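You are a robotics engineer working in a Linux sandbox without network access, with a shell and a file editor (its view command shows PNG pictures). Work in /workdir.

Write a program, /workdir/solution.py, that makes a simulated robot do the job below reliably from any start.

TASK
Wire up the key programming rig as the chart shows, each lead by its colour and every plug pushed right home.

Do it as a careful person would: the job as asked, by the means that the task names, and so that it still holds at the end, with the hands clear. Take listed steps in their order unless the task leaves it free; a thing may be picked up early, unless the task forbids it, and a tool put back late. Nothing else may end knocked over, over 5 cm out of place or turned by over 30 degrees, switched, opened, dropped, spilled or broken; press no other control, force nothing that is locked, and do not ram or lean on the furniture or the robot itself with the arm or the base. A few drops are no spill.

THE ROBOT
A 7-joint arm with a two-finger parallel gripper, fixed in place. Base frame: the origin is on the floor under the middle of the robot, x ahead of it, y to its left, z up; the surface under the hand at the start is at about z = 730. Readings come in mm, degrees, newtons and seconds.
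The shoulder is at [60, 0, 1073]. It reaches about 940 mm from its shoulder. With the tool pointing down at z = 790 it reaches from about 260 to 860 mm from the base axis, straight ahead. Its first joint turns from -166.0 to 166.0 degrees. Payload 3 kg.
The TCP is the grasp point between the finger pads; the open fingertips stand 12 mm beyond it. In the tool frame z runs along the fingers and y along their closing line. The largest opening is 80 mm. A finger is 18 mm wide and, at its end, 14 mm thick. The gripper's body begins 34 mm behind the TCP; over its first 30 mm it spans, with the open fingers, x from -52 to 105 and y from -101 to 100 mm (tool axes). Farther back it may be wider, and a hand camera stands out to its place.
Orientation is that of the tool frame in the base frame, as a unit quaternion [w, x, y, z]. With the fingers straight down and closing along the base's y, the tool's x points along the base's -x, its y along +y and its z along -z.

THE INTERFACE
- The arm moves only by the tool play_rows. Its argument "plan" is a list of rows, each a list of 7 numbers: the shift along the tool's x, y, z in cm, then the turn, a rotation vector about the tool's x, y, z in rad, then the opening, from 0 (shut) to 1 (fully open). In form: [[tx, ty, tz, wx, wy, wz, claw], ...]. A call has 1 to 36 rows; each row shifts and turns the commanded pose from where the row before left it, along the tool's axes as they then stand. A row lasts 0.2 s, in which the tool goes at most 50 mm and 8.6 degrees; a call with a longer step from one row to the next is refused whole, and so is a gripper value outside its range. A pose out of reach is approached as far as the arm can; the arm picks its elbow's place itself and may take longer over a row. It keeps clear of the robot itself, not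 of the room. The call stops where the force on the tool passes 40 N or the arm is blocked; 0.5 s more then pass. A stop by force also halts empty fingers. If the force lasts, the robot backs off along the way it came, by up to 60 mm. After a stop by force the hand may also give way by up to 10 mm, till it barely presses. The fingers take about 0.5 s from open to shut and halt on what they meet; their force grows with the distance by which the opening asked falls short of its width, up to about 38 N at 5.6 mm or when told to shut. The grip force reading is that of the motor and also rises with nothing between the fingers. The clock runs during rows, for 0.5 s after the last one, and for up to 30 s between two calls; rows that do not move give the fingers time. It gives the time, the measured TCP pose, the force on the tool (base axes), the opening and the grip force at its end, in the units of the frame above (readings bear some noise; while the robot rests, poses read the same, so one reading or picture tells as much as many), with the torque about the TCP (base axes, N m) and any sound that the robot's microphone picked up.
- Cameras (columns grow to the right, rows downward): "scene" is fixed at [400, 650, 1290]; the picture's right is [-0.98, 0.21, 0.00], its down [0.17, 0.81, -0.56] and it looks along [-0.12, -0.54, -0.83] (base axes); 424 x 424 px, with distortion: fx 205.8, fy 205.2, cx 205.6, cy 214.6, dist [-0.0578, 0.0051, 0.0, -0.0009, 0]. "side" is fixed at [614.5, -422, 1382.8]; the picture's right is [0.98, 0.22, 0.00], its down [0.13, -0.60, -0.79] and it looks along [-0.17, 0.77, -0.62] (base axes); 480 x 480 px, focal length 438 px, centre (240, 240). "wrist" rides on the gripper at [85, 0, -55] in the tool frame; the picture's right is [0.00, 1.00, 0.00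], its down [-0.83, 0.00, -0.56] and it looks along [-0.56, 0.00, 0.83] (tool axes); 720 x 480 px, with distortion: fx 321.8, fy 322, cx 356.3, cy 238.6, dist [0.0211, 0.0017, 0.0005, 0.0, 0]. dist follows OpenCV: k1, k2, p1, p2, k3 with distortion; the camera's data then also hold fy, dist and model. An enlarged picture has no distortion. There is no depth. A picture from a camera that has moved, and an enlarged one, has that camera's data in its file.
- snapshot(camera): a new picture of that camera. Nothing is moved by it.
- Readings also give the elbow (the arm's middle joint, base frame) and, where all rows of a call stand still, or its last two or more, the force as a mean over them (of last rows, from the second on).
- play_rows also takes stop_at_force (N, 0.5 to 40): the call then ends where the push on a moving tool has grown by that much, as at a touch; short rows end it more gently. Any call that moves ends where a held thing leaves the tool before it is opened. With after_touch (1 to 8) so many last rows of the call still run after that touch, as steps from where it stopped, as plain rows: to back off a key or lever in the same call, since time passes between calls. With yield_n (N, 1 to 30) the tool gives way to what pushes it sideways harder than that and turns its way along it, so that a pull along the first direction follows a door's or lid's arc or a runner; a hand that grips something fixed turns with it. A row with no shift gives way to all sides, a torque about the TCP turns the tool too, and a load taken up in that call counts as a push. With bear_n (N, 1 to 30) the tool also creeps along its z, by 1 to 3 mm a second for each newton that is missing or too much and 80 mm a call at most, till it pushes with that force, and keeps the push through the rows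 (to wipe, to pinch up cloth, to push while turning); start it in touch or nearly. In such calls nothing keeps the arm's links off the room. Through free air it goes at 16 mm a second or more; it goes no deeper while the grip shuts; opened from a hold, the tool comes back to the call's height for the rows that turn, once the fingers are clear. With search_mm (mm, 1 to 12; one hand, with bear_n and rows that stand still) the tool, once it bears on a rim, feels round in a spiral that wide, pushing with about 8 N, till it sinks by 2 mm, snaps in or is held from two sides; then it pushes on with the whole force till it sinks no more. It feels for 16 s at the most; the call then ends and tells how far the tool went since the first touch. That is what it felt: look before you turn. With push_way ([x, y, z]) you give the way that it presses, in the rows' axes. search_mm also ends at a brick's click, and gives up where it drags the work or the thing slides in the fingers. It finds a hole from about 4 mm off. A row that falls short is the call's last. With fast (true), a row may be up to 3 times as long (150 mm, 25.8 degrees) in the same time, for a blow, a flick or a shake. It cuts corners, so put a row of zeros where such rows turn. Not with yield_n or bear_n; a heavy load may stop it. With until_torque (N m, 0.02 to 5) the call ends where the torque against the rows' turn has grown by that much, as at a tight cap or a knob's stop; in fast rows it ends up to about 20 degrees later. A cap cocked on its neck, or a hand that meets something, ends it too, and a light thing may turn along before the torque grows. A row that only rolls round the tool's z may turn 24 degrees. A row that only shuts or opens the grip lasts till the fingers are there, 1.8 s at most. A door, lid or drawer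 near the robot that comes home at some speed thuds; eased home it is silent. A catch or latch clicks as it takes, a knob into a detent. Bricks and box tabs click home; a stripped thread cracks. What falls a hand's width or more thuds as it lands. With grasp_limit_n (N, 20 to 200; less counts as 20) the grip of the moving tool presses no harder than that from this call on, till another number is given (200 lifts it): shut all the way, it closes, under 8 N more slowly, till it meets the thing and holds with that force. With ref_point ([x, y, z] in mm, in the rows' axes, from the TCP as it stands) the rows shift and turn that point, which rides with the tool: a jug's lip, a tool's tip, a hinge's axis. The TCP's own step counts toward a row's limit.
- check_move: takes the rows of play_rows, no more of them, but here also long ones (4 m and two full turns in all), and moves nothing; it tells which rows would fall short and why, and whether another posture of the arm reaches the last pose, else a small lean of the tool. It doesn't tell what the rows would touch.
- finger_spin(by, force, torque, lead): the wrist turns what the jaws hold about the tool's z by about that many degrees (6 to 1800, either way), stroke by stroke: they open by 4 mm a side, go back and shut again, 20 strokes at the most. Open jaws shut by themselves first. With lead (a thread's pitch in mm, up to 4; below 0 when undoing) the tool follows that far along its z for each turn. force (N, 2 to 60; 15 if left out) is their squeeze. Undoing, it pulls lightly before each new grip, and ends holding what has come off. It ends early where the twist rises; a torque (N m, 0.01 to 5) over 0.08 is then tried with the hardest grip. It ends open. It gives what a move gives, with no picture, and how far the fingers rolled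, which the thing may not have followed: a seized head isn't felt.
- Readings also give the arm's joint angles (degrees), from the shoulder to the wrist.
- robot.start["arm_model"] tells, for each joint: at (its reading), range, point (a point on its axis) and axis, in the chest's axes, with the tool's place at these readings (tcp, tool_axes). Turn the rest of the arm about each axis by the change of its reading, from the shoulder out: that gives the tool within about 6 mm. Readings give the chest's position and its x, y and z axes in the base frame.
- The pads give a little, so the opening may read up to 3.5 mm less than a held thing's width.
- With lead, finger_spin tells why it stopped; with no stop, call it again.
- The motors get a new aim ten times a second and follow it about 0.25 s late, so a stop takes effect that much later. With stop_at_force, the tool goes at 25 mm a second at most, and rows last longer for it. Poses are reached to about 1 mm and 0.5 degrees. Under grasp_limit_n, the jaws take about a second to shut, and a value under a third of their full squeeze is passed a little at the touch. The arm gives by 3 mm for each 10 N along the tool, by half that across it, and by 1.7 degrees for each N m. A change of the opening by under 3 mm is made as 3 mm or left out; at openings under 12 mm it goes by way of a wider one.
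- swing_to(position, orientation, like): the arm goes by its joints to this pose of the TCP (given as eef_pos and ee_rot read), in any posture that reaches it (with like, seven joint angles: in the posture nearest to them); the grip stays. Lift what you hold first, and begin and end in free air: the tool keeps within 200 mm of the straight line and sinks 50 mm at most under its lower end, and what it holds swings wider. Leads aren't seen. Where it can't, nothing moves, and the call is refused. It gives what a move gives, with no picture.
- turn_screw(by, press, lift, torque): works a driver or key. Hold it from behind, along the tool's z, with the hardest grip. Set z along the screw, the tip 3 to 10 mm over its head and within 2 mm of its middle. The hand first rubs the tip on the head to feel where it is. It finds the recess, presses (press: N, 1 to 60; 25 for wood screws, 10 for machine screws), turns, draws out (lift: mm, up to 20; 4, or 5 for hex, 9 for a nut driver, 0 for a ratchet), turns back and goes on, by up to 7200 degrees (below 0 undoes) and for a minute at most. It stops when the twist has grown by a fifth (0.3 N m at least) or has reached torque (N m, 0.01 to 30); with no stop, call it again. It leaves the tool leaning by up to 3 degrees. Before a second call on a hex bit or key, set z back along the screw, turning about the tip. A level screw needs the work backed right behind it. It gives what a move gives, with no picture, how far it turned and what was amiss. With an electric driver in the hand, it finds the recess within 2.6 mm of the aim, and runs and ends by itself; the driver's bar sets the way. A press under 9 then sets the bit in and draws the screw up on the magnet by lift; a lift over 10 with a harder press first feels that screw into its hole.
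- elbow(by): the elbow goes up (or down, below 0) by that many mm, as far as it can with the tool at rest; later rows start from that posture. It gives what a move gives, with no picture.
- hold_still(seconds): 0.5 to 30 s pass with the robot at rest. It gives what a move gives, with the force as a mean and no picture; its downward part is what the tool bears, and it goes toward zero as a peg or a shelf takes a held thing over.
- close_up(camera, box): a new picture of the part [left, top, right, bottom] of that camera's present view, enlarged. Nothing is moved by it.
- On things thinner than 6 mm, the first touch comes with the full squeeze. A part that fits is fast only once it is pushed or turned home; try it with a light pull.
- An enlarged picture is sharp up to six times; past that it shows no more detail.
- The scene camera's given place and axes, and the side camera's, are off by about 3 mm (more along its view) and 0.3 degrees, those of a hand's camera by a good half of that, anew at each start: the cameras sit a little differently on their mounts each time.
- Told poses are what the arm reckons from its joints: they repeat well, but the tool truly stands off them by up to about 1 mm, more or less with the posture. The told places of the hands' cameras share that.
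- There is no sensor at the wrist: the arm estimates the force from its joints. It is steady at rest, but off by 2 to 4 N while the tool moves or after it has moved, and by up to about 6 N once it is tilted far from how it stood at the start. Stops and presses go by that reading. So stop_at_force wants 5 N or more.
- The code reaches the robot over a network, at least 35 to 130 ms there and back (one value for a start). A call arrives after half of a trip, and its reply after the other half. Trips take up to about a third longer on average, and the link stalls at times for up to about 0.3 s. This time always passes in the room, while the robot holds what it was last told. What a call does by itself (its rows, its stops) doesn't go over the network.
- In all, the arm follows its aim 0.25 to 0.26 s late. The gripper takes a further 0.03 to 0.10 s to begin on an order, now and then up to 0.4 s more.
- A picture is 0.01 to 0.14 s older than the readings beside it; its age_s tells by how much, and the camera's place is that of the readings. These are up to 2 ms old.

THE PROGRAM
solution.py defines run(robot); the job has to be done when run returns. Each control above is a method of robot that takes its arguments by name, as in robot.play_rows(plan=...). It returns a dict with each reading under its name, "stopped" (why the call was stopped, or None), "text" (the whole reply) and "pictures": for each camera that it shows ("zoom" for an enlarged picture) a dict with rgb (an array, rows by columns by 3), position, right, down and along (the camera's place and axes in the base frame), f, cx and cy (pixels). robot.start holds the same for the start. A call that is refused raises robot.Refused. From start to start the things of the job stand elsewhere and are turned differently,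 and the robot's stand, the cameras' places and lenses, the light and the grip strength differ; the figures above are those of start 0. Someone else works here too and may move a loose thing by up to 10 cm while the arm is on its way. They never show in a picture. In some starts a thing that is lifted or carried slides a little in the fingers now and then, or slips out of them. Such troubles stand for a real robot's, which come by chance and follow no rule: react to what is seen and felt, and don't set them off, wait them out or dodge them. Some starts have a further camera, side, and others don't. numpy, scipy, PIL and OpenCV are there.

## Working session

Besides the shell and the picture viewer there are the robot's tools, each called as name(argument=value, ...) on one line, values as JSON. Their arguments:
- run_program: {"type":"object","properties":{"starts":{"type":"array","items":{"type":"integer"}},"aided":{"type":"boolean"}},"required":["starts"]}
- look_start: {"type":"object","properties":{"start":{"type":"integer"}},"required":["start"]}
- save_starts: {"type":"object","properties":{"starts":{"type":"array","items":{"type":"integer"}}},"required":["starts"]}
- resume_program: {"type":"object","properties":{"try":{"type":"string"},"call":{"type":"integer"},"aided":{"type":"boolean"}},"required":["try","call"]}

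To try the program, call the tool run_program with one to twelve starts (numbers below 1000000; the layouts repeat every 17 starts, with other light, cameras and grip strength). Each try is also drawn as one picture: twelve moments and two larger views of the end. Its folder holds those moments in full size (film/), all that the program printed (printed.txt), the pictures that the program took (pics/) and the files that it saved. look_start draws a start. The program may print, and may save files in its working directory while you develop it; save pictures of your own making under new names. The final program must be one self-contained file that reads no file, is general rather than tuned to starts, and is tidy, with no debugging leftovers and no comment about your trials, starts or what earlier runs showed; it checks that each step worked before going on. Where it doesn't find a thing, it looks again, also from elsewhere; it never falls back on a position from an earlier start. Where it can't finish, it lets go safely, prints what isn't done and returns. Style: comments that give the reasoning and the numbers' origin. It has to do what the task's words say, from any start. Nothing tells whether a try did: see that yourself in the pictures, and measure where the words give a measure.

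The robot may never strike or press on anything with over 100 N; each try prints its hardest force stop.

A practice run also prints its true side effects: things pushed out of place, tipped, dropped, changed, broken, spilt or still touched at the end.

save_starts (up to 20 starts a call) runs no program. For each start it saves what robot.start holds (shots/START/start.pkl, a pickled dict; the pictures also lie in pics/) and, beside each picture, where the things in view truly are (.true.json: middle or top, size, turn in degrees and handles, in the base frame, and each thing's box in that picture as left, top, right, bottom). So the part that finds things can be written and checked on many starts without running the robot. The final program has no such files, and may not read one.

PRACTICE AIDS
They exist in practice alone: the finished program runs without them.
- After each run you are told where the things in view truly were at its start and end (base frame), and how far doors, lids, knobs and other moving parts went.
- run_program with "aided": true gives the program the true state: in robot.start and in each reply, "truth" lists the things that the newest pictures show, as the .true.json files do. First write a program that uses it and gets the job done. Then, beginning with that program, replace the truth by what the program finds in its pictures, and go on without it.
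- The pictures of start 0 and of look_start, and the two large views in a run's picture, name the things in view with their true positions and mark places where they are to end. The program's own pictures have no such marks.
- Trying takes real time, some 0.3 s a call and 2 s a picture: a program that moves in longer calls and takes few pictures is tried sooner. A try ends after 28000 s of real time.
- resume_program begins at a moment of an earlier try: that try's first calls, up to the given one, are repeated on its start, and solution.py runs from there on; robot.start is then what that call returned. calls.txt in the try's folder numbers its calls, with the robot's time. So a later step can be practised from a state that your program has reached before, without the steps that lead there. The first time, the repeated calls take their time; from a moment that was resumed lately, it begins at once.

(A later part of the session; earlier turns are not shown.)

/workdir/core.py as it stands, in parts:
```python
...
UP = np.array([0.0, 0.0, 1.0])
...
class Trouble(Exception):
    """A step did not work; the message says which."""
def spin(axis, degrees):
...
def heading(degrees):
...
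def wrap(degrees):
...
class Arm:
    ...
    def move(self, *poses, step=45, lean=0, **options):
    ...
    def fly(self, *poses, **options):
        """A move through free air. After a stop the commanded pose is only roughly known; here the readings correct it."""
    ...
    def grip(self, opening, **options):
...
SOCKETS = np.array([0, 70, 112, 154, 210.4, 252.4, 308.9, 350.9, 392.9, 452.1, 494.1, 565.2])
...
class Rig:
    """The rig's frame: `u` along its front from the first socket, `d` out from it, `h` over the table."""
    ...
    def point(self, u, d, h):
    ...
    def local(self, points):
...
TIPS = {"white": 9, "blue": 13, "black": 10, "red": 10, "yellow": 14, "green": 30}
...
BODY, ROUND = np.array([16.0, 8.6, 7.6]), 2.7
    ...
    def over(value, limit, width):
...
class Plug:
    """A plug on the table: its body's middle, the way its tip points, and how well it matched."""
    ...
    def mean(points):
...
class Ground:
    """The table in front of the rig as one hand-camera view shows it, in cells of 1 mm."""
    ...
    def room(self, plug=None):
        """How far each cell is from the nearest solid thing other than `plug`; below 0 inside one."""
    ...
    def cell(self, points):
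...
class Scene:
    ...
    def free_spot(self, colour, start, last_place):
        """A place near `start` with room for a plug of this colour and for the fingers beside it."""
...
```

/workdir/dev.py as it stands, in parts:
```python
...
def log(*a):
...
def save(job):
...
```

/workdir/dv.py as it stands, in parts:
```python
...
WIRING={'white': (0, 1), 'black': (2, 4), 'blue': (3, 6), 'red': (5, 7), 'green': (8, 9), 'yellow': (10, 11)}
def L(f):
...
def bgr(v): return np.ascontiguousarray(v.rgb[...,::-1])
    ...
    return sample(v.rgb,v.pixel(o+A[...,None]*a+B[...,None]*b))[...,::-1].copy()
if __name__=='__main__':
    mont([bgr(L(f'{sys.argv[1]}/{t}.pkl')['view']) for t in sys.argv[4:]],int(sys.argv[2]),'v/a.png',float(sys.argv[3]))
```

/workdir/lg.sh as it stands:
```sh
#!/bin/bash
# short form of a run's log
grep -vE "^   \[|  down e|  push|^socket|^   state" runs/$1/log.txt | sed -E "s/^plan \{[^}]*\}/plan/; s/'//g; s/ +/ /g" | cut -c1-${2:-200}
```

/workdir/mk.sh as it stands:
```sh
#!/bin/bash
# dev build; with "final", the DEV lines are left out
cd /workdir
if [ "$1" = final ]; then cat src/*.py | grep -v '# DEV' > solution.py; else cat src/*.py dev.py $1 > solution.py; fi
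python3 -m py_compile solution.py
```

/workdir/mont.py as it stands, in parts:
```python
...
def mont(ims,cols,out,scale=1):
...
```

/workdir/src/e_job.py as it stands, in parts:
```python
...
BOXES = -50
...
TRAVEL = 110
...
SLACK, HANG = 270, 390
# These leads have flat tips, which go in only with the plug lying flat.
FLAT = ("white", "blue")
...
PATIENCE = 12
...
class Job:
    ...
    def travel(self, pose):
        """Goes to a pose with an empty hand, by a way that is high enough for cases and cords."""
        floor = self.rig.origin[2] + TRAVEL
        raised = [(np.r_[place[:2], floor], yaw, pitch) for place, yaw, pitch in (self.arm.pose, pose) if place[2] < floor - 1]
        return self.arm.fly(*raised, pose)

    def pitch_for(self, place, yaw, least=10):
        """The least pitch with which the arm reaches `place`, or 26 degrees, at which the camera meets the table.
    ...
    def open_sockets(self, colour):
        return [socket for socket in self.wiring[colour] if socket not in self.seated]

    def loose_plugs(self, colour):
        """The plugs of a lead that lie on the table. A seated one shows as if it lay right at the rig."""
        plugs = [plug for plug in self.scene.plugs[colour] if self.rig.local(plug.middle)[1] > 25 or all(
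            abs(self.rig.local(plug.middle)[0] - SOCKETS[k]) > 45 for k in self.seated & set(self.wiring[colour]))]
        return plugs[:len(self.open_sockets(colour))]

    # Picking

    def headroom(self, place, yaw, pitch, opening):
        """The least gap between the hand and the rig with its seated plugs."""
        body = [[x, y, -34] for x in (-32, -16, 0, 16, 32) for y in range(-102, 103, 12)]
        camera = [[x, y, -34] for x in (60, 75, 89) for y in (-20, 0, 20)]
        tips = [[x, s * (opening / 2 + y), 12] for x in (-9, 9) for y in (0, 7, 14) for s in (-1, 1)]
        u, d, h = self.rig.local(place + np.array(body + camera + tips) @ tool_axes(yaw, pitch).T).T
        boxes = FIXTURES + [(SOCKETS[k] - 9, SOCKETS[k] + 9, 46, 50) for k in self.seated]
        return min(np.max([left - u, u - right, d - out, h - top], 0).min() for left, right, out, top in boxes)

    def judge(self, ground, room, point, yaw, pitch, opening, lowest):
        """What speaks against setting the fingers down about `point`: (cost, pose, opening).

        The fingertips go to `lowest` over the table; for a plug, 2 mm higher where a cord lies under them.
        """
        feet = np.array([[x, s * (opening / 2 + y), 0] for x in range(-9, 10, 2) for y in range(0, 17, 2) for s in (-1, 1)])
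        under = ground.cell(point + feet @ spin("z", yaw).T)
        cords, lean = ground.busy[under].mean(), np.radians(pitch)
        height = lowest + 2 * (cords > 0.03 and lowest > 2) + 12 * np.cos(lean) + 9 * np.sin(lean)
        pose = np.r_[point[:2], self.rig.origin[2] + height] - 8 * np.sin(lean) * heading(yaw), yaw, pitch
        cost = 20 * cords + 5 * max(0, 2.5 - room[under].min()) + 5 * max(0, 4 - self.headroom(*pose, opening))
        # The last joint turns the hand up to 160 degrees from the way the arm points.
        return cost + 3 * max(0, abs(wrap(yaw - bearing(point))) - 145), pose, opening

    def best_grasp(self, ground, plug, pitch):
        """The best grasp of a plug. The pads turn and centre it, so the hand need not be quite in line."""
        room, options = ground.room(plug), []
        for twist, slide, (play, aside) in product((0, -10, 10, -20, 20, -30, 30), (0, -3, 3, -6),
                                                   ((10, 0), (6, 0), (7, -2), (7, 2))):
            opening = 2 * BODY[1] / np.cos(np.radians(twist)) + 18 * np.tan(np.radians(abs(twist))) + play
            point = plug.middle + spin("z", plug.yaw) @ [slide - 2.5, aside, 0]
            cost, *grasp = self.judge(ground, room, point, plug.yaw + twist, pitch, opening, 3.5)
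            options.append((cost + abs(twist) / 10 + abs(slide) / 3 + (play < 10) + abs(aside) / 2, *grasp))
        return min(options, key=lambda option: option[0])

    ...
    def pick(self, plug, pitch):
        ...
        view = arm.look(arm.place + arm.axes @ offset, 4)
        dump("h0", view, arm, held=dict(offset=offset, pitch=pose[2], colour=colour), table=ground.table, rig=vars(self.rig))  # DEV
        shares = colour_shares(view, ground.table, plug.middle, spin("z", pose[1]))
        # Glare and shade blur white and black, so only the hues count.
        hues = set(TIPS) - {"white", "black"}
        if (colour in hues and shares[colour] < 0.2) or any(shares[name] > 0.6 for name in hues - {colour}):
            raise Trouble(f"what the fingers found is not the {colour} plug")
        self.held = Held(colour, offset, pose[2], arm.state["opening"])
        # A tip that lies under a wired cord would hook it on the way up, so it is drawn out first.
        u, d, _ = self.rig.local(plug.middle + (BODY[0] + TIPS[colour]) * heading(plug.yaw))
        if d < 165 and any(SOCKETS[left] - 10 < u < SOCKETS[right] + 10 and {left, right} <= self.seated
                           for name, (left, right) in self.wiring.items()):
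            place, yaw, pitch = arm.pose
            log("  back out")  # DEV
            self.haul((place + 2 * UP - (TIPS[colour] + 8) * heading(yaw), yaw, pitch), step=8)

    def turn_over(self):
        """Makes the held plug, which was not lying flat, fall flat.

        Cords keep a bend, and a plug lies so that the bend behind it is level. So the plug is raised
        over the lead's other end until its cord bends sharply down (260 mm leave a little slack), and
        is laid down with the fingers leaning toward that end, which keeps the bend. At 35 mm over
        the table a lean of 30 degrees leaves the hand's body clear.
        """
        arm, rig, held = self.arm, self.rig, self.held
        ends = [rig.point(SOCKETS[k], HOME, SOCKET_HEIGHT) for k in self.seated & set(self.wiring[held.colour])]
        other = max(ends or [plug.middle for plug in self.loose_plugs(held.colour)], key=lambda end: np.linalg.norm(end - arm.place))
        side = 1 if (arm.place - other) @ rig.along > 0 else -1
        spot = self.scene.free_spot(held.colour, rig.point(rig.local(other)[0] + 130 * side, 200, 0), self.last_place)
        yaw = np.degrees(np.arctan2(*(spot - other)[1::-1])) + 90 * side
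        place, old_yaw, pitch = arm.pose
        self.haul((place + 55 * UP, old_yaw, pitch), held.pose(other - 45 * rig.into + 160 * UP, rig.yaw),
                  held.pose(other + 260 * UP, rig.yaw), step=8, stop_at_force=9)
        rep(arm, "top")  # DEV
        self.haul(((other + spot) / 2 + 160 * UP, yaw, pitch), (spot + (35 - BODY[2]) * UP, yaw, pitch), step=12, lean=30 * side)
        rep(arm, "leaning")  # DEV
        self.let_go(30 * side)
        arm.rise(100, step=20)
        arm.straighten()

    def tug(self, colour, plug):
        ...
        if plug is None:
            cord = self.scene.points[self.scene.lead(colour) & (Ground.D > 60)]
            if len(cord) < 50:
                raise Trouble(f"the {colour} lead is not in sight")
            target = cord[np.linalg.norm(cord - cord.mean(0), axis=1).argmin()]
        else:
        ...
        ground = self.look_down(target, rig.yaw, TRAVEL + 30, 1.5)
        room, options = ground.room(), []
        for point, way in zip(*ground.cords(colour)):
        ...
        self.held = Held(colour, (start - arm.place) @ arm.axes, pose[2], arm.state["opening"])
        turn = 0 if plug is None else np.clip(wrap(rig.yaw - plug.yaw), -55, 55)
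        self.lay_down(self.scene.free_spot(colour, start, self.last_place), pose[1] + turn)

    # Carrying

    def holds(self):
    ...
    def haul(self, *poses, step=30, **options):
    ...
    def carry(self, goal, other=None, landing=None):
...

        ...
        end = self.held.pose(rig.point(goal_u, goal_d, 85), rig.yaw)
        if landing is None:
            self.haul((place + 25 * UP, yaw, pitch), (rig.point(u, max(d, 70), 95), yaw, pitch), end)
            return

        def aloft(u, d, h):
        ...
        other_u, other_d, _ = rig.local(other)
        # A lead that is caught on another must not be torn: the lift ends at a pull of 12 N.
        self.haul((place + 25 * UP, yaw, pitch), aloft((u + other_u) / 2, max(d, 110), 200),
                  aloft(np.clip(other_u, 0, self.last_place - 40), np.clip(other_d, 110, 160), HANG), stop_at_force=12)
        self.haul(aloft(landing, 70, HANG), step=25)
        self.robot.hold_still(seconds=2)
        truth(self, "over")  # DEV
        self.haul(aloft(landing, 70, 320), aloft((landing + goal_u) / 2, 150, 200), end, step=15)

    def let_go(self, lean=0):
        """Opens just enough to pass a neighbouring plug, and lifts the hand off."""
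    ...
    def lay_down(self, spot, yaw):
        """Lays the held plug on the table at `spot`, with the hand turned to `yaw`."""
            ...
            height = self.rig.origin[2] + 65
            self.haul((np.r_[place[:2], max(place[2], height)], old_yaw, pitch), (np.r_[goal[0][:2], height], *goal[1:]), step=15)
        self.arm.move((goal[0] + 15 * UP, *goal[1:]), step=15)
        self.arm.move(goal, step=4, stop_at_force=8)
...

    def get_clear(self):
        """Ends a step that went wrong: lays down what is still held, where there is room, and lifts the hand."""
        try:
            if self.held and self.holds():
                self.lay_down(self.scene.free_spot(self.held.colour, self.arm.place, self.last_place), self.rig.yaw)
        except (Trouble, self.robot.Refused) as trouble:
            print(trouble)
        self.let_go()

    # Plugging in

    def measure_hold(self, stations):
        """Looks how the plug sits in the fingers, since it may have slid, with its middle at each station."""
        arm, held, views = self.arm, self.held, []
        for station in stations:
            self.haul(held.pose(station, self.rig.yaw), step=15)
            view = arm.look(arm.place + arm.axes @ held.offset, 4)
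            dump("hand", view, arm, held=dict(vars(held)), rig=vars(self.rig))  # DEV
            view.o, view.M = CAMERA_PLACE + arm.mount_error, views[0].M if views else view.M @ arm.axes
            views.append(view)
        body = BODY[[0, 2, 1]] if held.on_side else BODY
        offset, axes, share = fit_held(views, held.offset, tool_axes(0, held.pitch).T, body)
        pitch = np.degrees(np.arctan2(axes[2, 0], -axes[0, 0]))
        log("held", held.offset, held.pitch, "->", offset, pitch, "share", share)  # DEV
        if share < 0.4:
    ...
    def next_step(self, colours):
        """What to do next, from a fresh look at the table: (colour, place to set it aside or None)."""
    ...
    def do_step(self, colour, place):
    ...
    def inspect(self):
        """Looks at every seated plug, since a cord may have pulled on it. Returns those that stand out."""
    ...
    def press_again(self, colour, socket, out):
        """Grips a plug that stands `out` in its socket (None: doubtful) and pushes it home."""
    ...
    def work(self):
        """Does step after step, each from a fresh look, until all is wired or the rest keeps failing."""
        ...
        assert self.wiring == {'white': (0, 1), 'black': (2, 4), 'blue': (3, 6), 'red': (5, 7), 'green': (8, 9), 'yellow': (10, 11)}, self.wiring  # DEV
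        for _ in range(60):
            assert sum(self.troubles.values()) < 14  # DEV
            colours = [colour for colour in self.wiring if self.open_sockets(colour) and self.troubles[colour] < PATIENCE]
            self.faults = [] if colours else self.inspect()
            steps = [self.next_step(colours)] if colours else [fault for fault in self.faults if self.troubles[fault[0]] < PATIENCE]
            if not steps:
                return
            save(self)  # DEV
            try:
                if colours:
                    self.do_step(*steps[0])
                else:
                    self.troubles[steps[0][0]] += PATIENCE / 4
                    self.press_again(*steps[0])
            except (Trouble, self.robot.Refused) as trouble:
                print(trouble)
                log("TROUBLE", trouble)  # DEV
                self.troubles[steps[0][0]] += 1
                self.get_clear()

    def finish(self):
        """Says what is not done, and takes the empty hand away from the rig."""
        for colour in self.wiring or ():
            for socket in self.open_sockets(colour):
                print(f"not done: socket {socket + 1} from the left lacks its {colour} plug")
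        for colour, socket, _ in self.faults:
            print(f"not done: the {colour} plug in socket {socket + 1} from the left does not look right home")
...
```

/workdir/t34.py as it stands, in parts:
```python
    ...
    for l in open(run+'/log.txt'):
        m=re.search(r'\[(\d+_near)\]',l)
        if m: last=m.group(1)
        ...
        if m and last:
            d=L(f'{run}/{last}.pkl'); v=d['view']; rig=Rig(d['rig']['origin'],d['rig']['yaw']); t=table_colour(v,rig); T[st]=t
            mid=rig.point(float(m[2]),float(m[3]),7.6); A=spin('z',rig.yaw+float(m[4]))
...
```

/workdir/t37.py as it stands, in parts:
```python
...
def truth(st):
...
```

View /workdir/v/a.png

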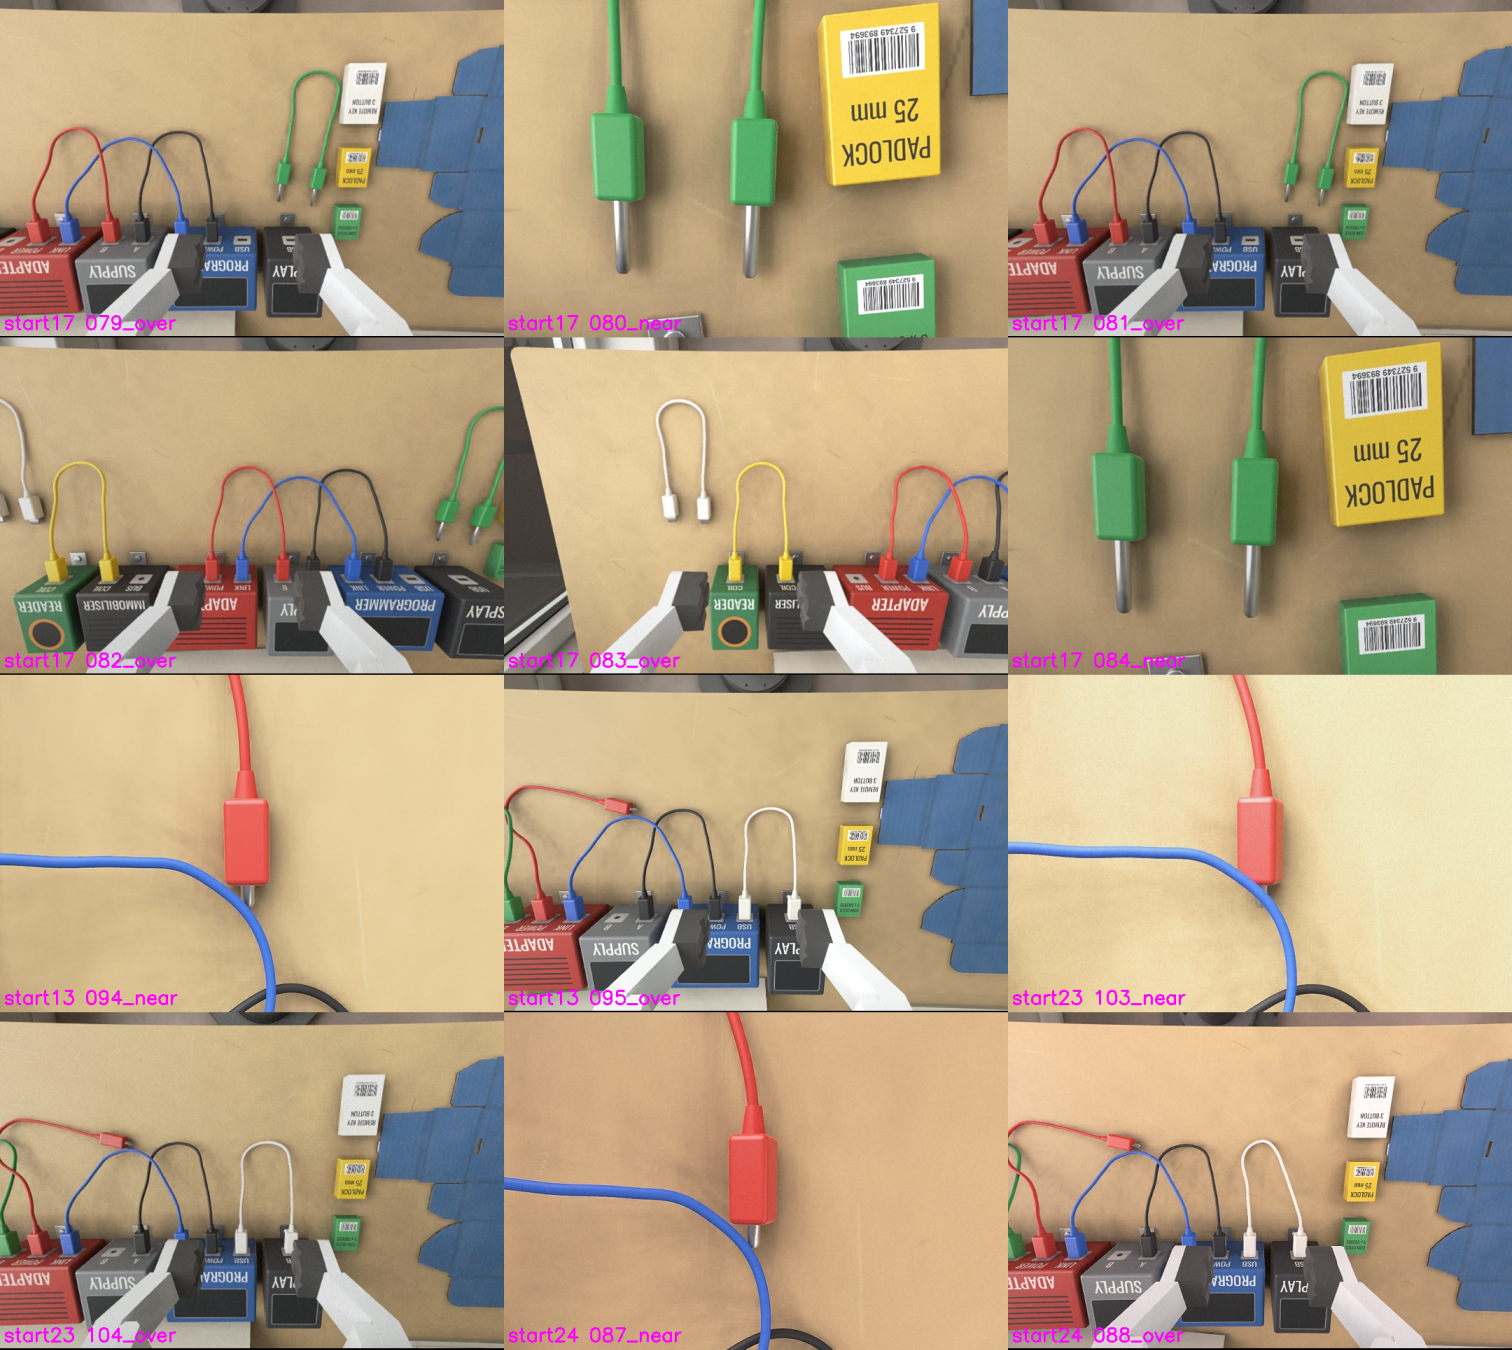

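```bash
cd /workdir && for r in 026_start13 017_start1; do echo == $r; grep -n -B14 -m1 "stops so far" runs/$r/log.txt | sed -E 's/ j \[[^]]*\]//; s/ +/ /g' | cut -c1-150; done; grep -h "  push" runs/026*/log.txt runs/025*/log.txt | grep -v "None$" | sed -E 's/ +/ /g' | cut -c1-200 | head
```

```text
== 026_start13
226-pick red [654.8 93.1 7.6] -7.18 1.0 cost 0.0 twist 0.0 open 27.2 pitch 10
227- down e [-0.1 0.4 -0.3] F [-0.2, -1.8, 2.3] o 27.1 0.0 []
228- [088_h0] t 521.4 real 719
229- [089_scene] t 540.5 real 753
230- [090_hand] t 549.6 real 768
231- [091_hand] t 550.9 real 771
232-held [-2.1 -0. 9.6] 10 -> [-4.9 0. 10. ] 5.69 share 0.96
233- [092_socket] t 550.9 real 775
234-socket 7 [0.7 0.2 0.4]
235- push 6.6 depth 4.99 F 5.38 side [1.4 0.5] None
236- push 13.44 depth 7.89 F 18.74 side [-0.7 4.6] None
237- push 16.57 depth 11.16 F 16.83 side [-1.2 3.4] heard: snap None
238- push 20.23 depth 12.13 F 26.16 side [-1.6 6.6] None
239- [093_over] t 565.5 real 793
240: swing e [ 0.3 -0.3 0.5] F [0.1, -1.0, -1.1] o 40.1 0.1 ['stops so far: 1, the hardest at 40 N']
== 017_start1
190- push 5.77 depth 4.53 F 2.4 side [0.8 2.5] None
191- push 12.77 depth 7.5 F 14.14 side [2.3 5.6] None
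192- push 17.17 depth 11.81 F 15.77 side [1.3 4.9] heard: snap None
193- push 21.12 depth 11.86 F 27.86 side [1.8 8.7] None
194- [077_over] t 463.6 real 599
195- [078_over] t 465.7 real 601
196- [079_over] t 467.8 real 602
197- swing e [-0.4 -0.4 -0.1] F [0.7, -0.2, -1.7] o 39.9 0.0 []
198-plan {'blue': [295.0, 379.0], 'red': [596.0, 664.0]} 0.0 [['blue', None], ['red', None]]
199- state t 470.2 seated [0, 1, 2, 4, 8, 9, 10, 11]
200-ends blue first 0 goal 154.0 landing None
201- [080_near] t 472.5 real 606
202-pick blue [311.4 124.6 7.6] 56.0 1.0 cost 0.0 twist 0.0 open 27.2 pitch 10
203- down e [ 0.2 0.2 -0. ] F [1.1, -1.5, -0.2] o 27.1 0.1 []
204: snag e [0. 0. 0.] F [-0.1, -2.6, 1.2] o 21.4 5.7 ['stops so far: 1, the hardest at 40 N', 'stopped in row 1: the force on the tool passed its lim
 push 28.72 depth 16.69 F 4.1 side [-1.3 1.3] stopped in row 1: the force on the tool passed its limit at 41 N (the readings are from after the stop); the commanded pose is now the measured one
```

```bash
cd /workdir && python3 - <<'E'
p='src/e_job.py'; s=open(p).read()
def rep(a,b,n=1):
    global s
    assert s.count(a)>=1,a
    s=s.replace(a,b)
rep('''        return self.arm.fly(*raised, pose)
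''','''        if not self.arm.fly(*raised, pose) and self.arm.state["stopped"]:
            rep(self.arm, "caught")  # DEV
            raise Trouble("the empty hand was stopped on its way")
''')
rep('''    # Picking

''','''    def wired_near(self, u, margin):
        """The leads that are wired and hang out over the table within `margin` of a place along the rig."""
        return [colour for colour, (left, right) in self.wiring.items()
                if not self.open_sockets(colour) and SOCKETS[left] - margin < u < SOCKETS[right] + margin]

    # Picking

    def obstacles(self, ground, point, plug=None):
        """For each cell near `point`, the room up to the next solid thing and whether a wired cord hangs over it."""
        wired = np.zeros(ground.seen.shape, bool)
        for colour in self.wired_near(self.rig.local(point)[0], 80):
            # Glare and blurred edges give lines of a false colour, but thinner ones than a cord.
            wired |= ndimage.binary_opening(ground.maps[colour] > 0.5, np.ones((3, 3))) & (Ground.U > BOXES)
        return ground.room(plug), wired

''')
rep('''    def judge(self, ground, room, point, yaw, pitch, opening, lowest):''','''    def judge(self, ground, obstacles, point, yaw, pitch, opening, lowest):''')
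rep('''        feet = np.array([[x, s''','''        room, wired = obstacles
        feet = np.array([[x, s''')
rep('''        # The last joint turns the hand up to 160''','''        # A wired cord that gets between the fingers hooks on a pad. It hangs 40 mm high, so it shows 5 mm too far out.
        between = np.array(list(product(range(-16, 12, 2), np.arange(-1, 1.01, 0.05) * (opening / 2 + 19), [0])))
        cost += 250 * wired[ground.cell(point + between @ spin("z", yaw).T)].mean()
        # The last joint turns the hand up to 160''')
rep('''        room, options = ground.room(plug), []''','''        obstacles, options = self.obstacles(ground, plug.middle, plug), []''')
rep('''        room, options = ground.room(), []''','''        obstacles, options = self.obstacles(ground, target), []''')
rep('self.judge(ground, room, point','self.judge(ground, obstacles, point')
a=s.index('        # A tip that lies under a wired cord'); b=s.index('    def turn_over(')
s=s[:a]+'''        self.draw_out(plug, TIPS[colour] + 8)

    def draw_out(self, plug, length):
        """Draws a plug that may lie under a wired cord backward along the table, or it would hook that cord."""
        u, d, _ = self.rig.local(plug.middle + (BODY[0] + TIPS[plug.colour]) * heading(plug.yaw))
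        if d < WIRED_OUT and self.wired_near(u, 10):
            place, yaw, pitch = self.arm.pose
            log("  back out")  # DEV
            self.haul((place + 2 * UP - length * heading(plug.yaw), yaw, pitch), step=8, stop_at_force=12)

'''+s[b:]
rep('''        turn = 0 if plug is None else np.clip(wrap(rig.yaw - plug.yaw), -55, 55)
''','''        turn = 0
        if plug is not None:
            self.draw_out(plug, TIPS[colour] + 30)
            turn = np.clip(wrap(rig.yaw - plug.yaw), -55, 55)
''')
rep('''# These leads have flat tips''','''# A wired lead hangs out over the table this far from the rig.
WIRED_OUT = 170
# These leads have flat tips''')
rep('''        if landing is None:
            self.haul((place + 25 * UP, yaw, pitch), (rig.point(u, max(d, 70), 95), yaw, pitch), end)
            return
''','''        # A lead that is caught on another must not be torn: the move ends at a pull of 12 N.
        if landing is None:
            self.haul((place + 25 * UP, yaw, pitch), (rig.point(u, max(d, 70), 95), yaw, pitch), end, stop_at_force=12)
            return
''')
rep('''        # A lead that is caught on another must not be torn: the lift ends at a pull of 12 N.
''','')
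rep('''        self.haul(aloft(landing, 70, HANG), step=25)
        self.robot.hold_still(seconds=2)
        truth(self, "over")  # DEV
        self.haul(aloft(landing, 70, 320), aloft((landing + goal_u) / 2, 150, 200), end, step=15)''','''        # The other plug comes to lie 80 mm farther out than the hand: beyond the wired cords, where there are any.
        out = WIRED_OUT - 45 if self.wired_near(landing, 60) else 70
        self.haul(aloft(landing, out, HANG), step=25)
        self.robot.hold_still(seconds=2)
        self.haul(aloft(landing, out, 320), aloft((landing + goal_u) / 2, out + 80, 200), end, step=15)''')
rep('''            self.haul((np.r_[place[:2], max(place[2], height)], old_yaw, pitch), (np.r_[goal[0][:2], height], *goal[1:]), step=15)''','''            self.haul((np.r_[place[:2], max(place[2], height)], old_yaw, pitch), (np.r_[goal[0][:2], height], *goal[1:]),
                      step=15, stop_at_force=12)''')
a=s.index('    def get_clear('); b=s.index('    # Plugging in')
s=s[:a]+'''    def get_clear(self):
        """Ends a step that went wrong: lays down what is still held, where there is room, and frees the hand."""
        arm, rig = self.arm, self.rig
        try:
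            if self.held and self.holds():
                self.lay_down(self.scene.free_spot(self.held.colour, arm.place, self.last_place), rig.yaw)
        except (Trouble, self.robot.Refused) as trouble:
            print(trouble)
        self.let_go()
        # A wired cord that has hooked on a pad is taut before the hand is 250 mm up. It comes off when
        # it is slack and the finger moves away from it, which is tried in several ways.
        u, d, _ = rig.local(arm.aim)
        yaw = arm.pose[1]
        for opening, aside in ((60, 0), (80, 20), (80, -20), (0, 30), (0, -30), (80, 0)):
            arm.grip(opening)
            low, high = (rig.point(u, max(d, 60), h) + aside * heading(yaw + 90) for h in (TRAVEL, 250))
            pitch = self.pitch_for(low, yaw)
            free = arm.move((high, yaw, pitch), stop_at_force=10) or not arm.state["stopped"]
            rep(arm, f"free {free}")  # DEV
            if free:
                return
            arm.move((low, yaw, pitch), step=15)

'''+s[b:]
a=s.index('        for _ in range(60):'); b=s.index('    def finish(')
s=s[:a]+'''        for _ in range(60):
            assert sum(self.troubles.values()) < 14  # DEV
            colours = [colour for colour in self.wiring if self.open_sockets(colour) and self.troubles[colour] < PATIENCE]
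            blamed = list(self.wiring)
            try:
                if colours:
                    colour, place = self.next_step(colours)
                    blamed = [colour]
                    save(self)  # DEV
                    self.do_step(colour, place)
                    continue
                self.faults = self.inspect()
                faults = [fault for fault in self.faults if self.troubles[fault[0]] < PATIENCE]
                if not faults:
                    return
                blamed = [faults[0][0]]
                self.troubles[blamed[0]] += PATIENCE / 4
                self.press_again(*faults[0])
            except (Trouble, self.robot.Refused) as trouble:
                print(trouble)
                log("TROUBLE", trouble)  # DEV
                for colour in blamed:
                    self.troubles[colour] += 1
                self.get_clear()

'''+s[b:]
open(p,'w').write(s)
E
cat > t40.py <<'E'
from dv import *
from multiprocessing import Pool
import re
def one(a):
    f,l,seated=a
    m=re.match(r'pick (\w+) \[\s*(\S+)\s+(\S+)\s+\S+\] (\S+) (\S+) cost (\S+).*pitch (\d+)',l)
    d=L(f); rig=Rig(d['rig']['origin'],d['rig']['yaw']); g=Ground(d['view'],rig)
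    job=Job.__new__(Job); job.rig,job.wiring,job.seated=rig,WIRING,set(seated)
    plug=Plug(m[1],rig.point(float(m[2]),float(m[3]),7.6),rig.yaw+float(m[4]),1)
    cost,pose,op=job.best_grasp(g,plug,int(m[7]))
    return f,m[1],float(m[6]),cost
if __name__=='__main__':
    jobs=[]
    for run in sorted(glob.glob('runs/02[56]*')):
        seated=set(); last=None
        for l in open(run+'/log.txt'):
            m=re.search(r'\[(\d+_near)\]',l)
            if m: last=m.group(1)
            m=re.match(r'socket (\d+)',l)
            if m: seated.add(int(m[1]))
            if l.startswith('pick'): jobs.append((f'{run}/{last}.pkl',l,sorted(seated)))
    R=Pool(2).map(one,jobs); ims=[]
    print(len(R),'changed',sum(abs(r[3]-r[2])>1 for r in R))
    for f,c,a,b in R:
        if b>a+3:
            im=bgr(L(f)['view']); cv2.putText(im,f'{f[9:-9]} {a:.0f}>{b:.0f}',(5,460),0,1.4,(255,0,255),3); ims.append(im)
    print(len(ims)); mont(ims[:30],6,'v/a.png',.36)
E
time python3 t40.py
```

```text
300 changed 9
6
real	0m40.815s
user	1m15.787s
sys	0m3.122s
```

View /workdir/v/a.png

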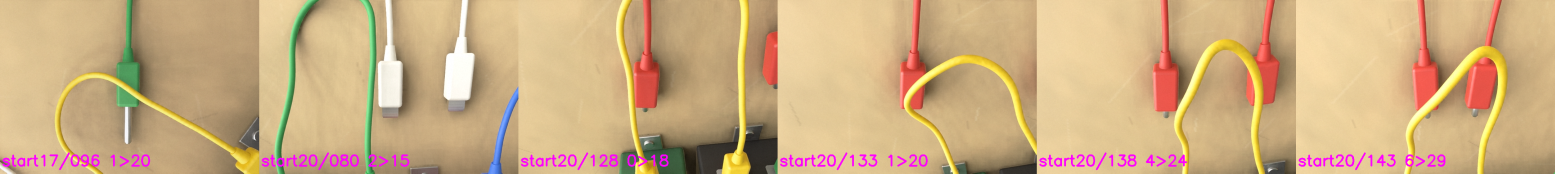

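```bash
cd /workdir && sed -i 's/cost += 250 \* wired/cost += 400 * wired/; s/product(range(-16, 12, 2), np.arange/product(range(-16, 17, 2), np.arange/' src/e_job.py && cat > res.py <<'E'
# builds solution.py to go on from a moment of a run: res.py RUN TIME [code before the loop]
import re,sys,os
run,t=sys.argv[1],float(sys.argv[2]); seated=set()
for l in open(f'runs/{run}/log.txt'):
    m=re.match(r'rig \[(.*?)\] (\S+) \w+ \[(.*?)\] last (\d+)',l)
    if m: rig=m
    m=re.search(r'\] t ([\d.]+) real',l)
    if m and float(m[1])>t: break
    m=re.match(r'socket (\d+)',l)
    if m: k=int(m[1])
    if 'snap' in l: seated.add(k)
open('x_res.py','w').write(f'''

def run(robot):
    job = Job(robot); arm = job.arm
    job.rig = rig = Rig(np.array({list(map(float,rig[1].split()))}), {rig[2]}); arm.mount_error = np.array({list(map(float,rig[3].split()))}); job.last_place = {rig[4]}
    job.wiring = {{'white': (0, 1), 'black': (2, 4), 'blue': (3, 6), 'red': (5, 7), 'green': (8, 9), 'yellow': (10, 11)}}
    job.seated = set({sorted(seated)}); job.find_rig = job.find_wiring = lambda: None
    {sys.argv[3] if len(sys.argv)>3 else "pass"}
    try:
        job.work()
    finally:
        job.finish()
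''')
os.system('./mk.sh x_res.py'); print(sorted(seated),[l.strip() for l in open(f'runs/{run}/calls.txt') if abs(float(l.split()[1])-t)<0.3])
E
python3 res.py 026_start20 482.7
```

```text
[2, 3, 4, 6, 8, 9, 10, 11] ['334 482.7 s play_rows', '335 482.8 s snapshot']
```

resume_program(try="026_start20", call=335, aided=true)

```text
start 20: the program crashed; ended at 740 s after 170 calls; force stops 5, the hardest at 52 N; side effects: none; picture: runs/027_start20/film.png
truly, at the start (base frame, mm): green lead middle [375.0, 412.0, 736.0]; green plug middle [402.0, 512.0, 737.0], turned -30.0 degrees; green plug middle [448.0, 489.0, 738.0], turned -29.0 degrees; black lead middle [401.0, 377.0, 734.0]; black plug middle [482.0, 437.0, 737.0], turned -63.0 degrees; black plug middle [488.0, 384.0, 737.0], turned -66.0 degrees; white lead middle [491.0, 249.0, 734.0]; white plug middle [545.0, 326.0, 737.0], turned -51.0 degrees; white plug middle [578.0, 286.0, 737.0], turned -51.0 degrees; yellow lead middle [590.0, 157.0, 734.0]; yellow plug middle [613.0, 251.0, 737.0], turned -29.0 degrees; yellow plug middle [658.0, 226.0, 737.0], turned -29.0 degrees; blue lead middle [697.0, 100.0, 734.0]; blue plug middle [710.0, 196.0, 737.0], turned -23.0 degrees; blue plug middle [758.0, 176.0, 737.0], turned -23.0 degrees; red lead middle [783.0, -2.0, 734.0]
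truly, at the end (base frame, mm): green lead middle [717.0, 196.0, 791.0]; green plug middle [766.0, 285.0, 772.0], turned -45.0 degrees; green plug middle [808.0, 243.0, 772.0], turned 133.0 degrees; black lead middle [534.0, 380.0, 752.0]; black plug middle [560.0, 476.0, 772.0], turned -45.0 degrees; black plug middle [630.0, 407.0, 772.0], turned -45.0 degrees; white lead middle [444.0, 469.0, 752.0]; white plug middle [481.0, 555.0, 772.0], turned -45.0 degrees; white plug middle [530.0, 506.0, 772.0], turned -45.0 degrees; yellow lead middle [793.0, 119.0, 752.0]; yellow plug middle [832.0, 208.0, 772.0], turned -45.0 degrees; yellow plug middle [882.0, 157.0, 772.0], turned -45.0 degrees; blue lead middle [586.0, 335.0, 755.0]; blue plug middle [591.0, 448.0, 772.0], turned -45.0 degrees; blue plug middle [701.0, 338.0, 772.0], turned -45.0 degrees; red lead middle [633.0, 281.0, 752.0]
the empty hand was stopped on its way
the empty hand was stopped on its way
not done: the green plug in socket 9 from the left does not look right home
Traceback (most recent call last):
  File "solution.py", line 1485, in run
    job.work()
    ~~~~~~~~^^
  File "solution.py", line 1403, in work
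    assert sum(self.troubles.values()) < 14  # DEV
           ^^^^^^^^^^^^^^^^^^^^^^^^^^^^^^^^
AssertionError
```

```bash
cd /workdir && r=$(ls runs | tail -1); echo $r; ./lg.sh $r 400 | grep -vE "swing e|resync|truth|^held|seated.*out [-01]\.?[0-4]? " | sed -E 's/ j \[[^]]*\]//; s/the force on the tool//; s/; the commanded.*//; s/\(the readings.*//' | cut -c1-170 | head -50
```

```text
027_start20
 caught e [0. 0. 0.] F [3.0, 11.1, -13.0] o 39.6 0.0 [stops so far: 3, the hardest at 52 N, stopped in row 2:  passed its limit at 49 N 
TROUBLE the empty hand was stopped on its way
 free False e [0. 0. 0.] F [0.9, 4.8, -5.2] o 59.7 0.0 [stops so far: 3, the hardest at 52 N, "stopped in row 1:  changed by as much as was asked
 free False e [0. 0. 0.] F [0.5, 2.1, -5.7] o 79.6 0.1 [stops so far: 3, the hardest at 52 N, "stopped in row 1:  changed by as much as was asked
 free False e [0. 0. 0.] F [1.4, 4.7, -4.7] o 79.7 0.1 [stops so far: 3, the hardest at 52 N, "stopped in row 1:  changed by as much as was asked
 free False e [0. 0. 0.] F [2.9, 3.4, -2.9] o 0.0 31.4 [stops so far: 3, the hardest at 52 N, "stopped in row 1:  changed by as much as was asked
 free False e [0. 0. 0.] F [10.9, 2.2, -9.6] o 0.0 30.9 [stops so far: 3, the hardest at 52 N, "stopped in row 1:  changed by as much as was asked
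 free False e [0. 0. 0.] F [0.7, 4.7, -6.0] o 79.3 0.0 [stops so far: 3, the hardest at 52 N, "stopped in row 1:  changed by as much as was asked
 caught e [0. 0. 0.] F [0.7, 6.0, -6.0] o 39.3 0.1 [stops so far: 4, the hardest at 52 N, stopped in row 3:  passed its limit at 49 N 
TROUBLE the empty hand was stopped on its way
 free False e [0. 0. 0.] F [2.1, 4.9, -4.6] o 60.2 0.1 [stops so far: 4, the hardest at 52 N, "stopped in row 1:  changed by as much as was asked
 free False e [0. 0. 0.] F [1.8, 2.8, -2.1] o 79.8 0.1 [stops so far: 4, the hardest at 52 N, "stopped in row 1:  changed by as much as was asked
 free True e [-0.5 -1.4 1.5] F [1.1, -0.5, -0.2] o 80.0 0.0 [stops so far: 4, the hardest at 52 N]
plan 0.0 [[white, None], [red, None]]
ends white first 1 goal 70.0 landing 8.0
pick white [362. 143.8 7.6] -9.03 1.0 cost 0.0 twist 0.0 open 27.2 pitch 10
pick white [-33.7 136.4 7.6] 66.97 1.0 cost 0.0 twist 0.0 open 27.2 pitch 10
plan 0 [[red, None]]
ends red first 1 goal 350.9 landing 260.9
pick red [632.6 95.7 7.6] -4.03 1.0 cost 0.0 twist 0.0 open 27.2 pitch 18
pick red [240.8 190.1 7.6] 88.97 1.0 cost 0.0 twist 0.0 open 27.2 pitch 10
 seated 0 out -0.75 score 0.87 colour 1.0
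 seated 1 out -0.75 score 0.87 colour 1.0
 seated 2 out -0.25 score 0.72 colour 1.0
 seated 3 out -0.25 score 0.79 colour 1.0
 seated 5 out -0.25 score 0.78 colour 1.0
 seated 8 out 3.0 score 0.72 colour 1.0
 seated 9 out -2.25 score 0.64 colour 1.0
 seated 11 out 0.75 score 0.83 colour 1.0
END [0, 1, 2, 3, 4, 5, 6, 7, 8, 9, 10, 11] {white: 2, blue: 2, black: 2, red: 2, yellow: 2, green: 5.0} [[green, np.int64(8), 3.0]]
```

```bash
cd /workdir; grep -E "seated [0-9]+ out|  push" runs/027_start20/log.txt | tail -32 | sed -E 's/ +/ /g' | awk '{printf "%s | ", $0}' | cut -c1-1800; echo; python3 - <<'E'
from dv import *
fs=sorted(glob.glob('runs/027_start20/*.pkl')); ends=[f for f in fs if 'end' in f]; over=[f for f in fs if 'over' in f]
sel=[ends[0],ends[3],ends[4],ends[5]]+[f for f in fs if 'near' in f][-1:]+over[-1:]
ims=[]
for f in sel:
    im=bgr(L(f)['view']); cv2.putText(im,os.path.basename(f),(5,470),0,.9,(255,0,255),2); ims.append(im)
mont(ims,3,'v/a.png',.7)
E
```

```text
 push 5.79 depth 3.75 F 6.44 side [1.8 2. ] None |  push 12.34 depth 7.46 F 14.14 side [0.3 4.2] None |  push 16.74 depth 10.78 F 19.02 side [-0.2 6.4] heard: snap None |  push 19.79 depth 10.78 F 30.26 side [1.1 9.3] None |  push 5.81 depth 3.69 F 6.86 side [1.2 3.3] None |  push 12.23 depth 7.55 F 12.73 side [1.8 5.7] None |  push 17.03 depth 10.72 F 19.23 side [1.5 7.6] heard: snap None |  push 20.02 depth 10.7 F 29.77 side [ 2.7 10.8] None |  push 5.77 depth 4.55 F 4.95 side [0.8 3.8] None |  push 12.73 depth 6.99 F 16.62 side [-0.8 5.7] None |  push 16.45 depth 11.28 F 16.05 side [-1.4 5.9] heard: snap None |  push 20.32 depth 11.26 F 28.42 side [-4.4 8.7] None |  push 5.68 depth 4.66 F 2.9 side [2. 2.] None |  push 12.68 depth 9.53 F 10.96 side [-0.5 5. ] None |  push 17.97 depth 11.79 F 19.94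 side [-1.4 7.1] heard: snap None |  push 20.76 depth 11.85 F 29.27 side [-1.7 9.5] None |  seated 0 out -0.75 score 0.87 colour 1.0 |  seated 1 out -0.75 score 0.87 colour 1.0 |  seated 2 out -0.25 score 0.72 colour 1.0 |  seated 3 out -0.25 score 0.79 colour 1.0 |  seated 4 out 0.0 score 0.74 colour 1.0 |  seated 5 out -0.25 score 0.78 colour 1.0 |  seated 6 out 0.0 score 0.81 colour 1.0 |  seated 7 out 0.0 score 0.8 colour 1.0 |  seated 8 out 3.0 score 0.72 colour 1.0 |  seated 9 out -2.25 score 0.64 colour 1.0 |  seated 10 out 1.0 score 0.85 colour 1.0 |  seated 11 out 0.75 score 0.83 colour 1.0 |  push 39.0 depth 33.04 F 18.95 side [-4.3 5.2] None |  push 42.07 depth 33.11 F 28.85 side [-5.5 7. ] None |  push 43.57 depth 33.11 F 31.75 side [-5.9 8.1] None |  push 45.07 depth 33.18 F 3.82 side [-0.4 1.7] stopped in row 1: the force on the tool passed its limit at 42 N (the readings are from after the stop); the commanded pose is now the measured one | 
```

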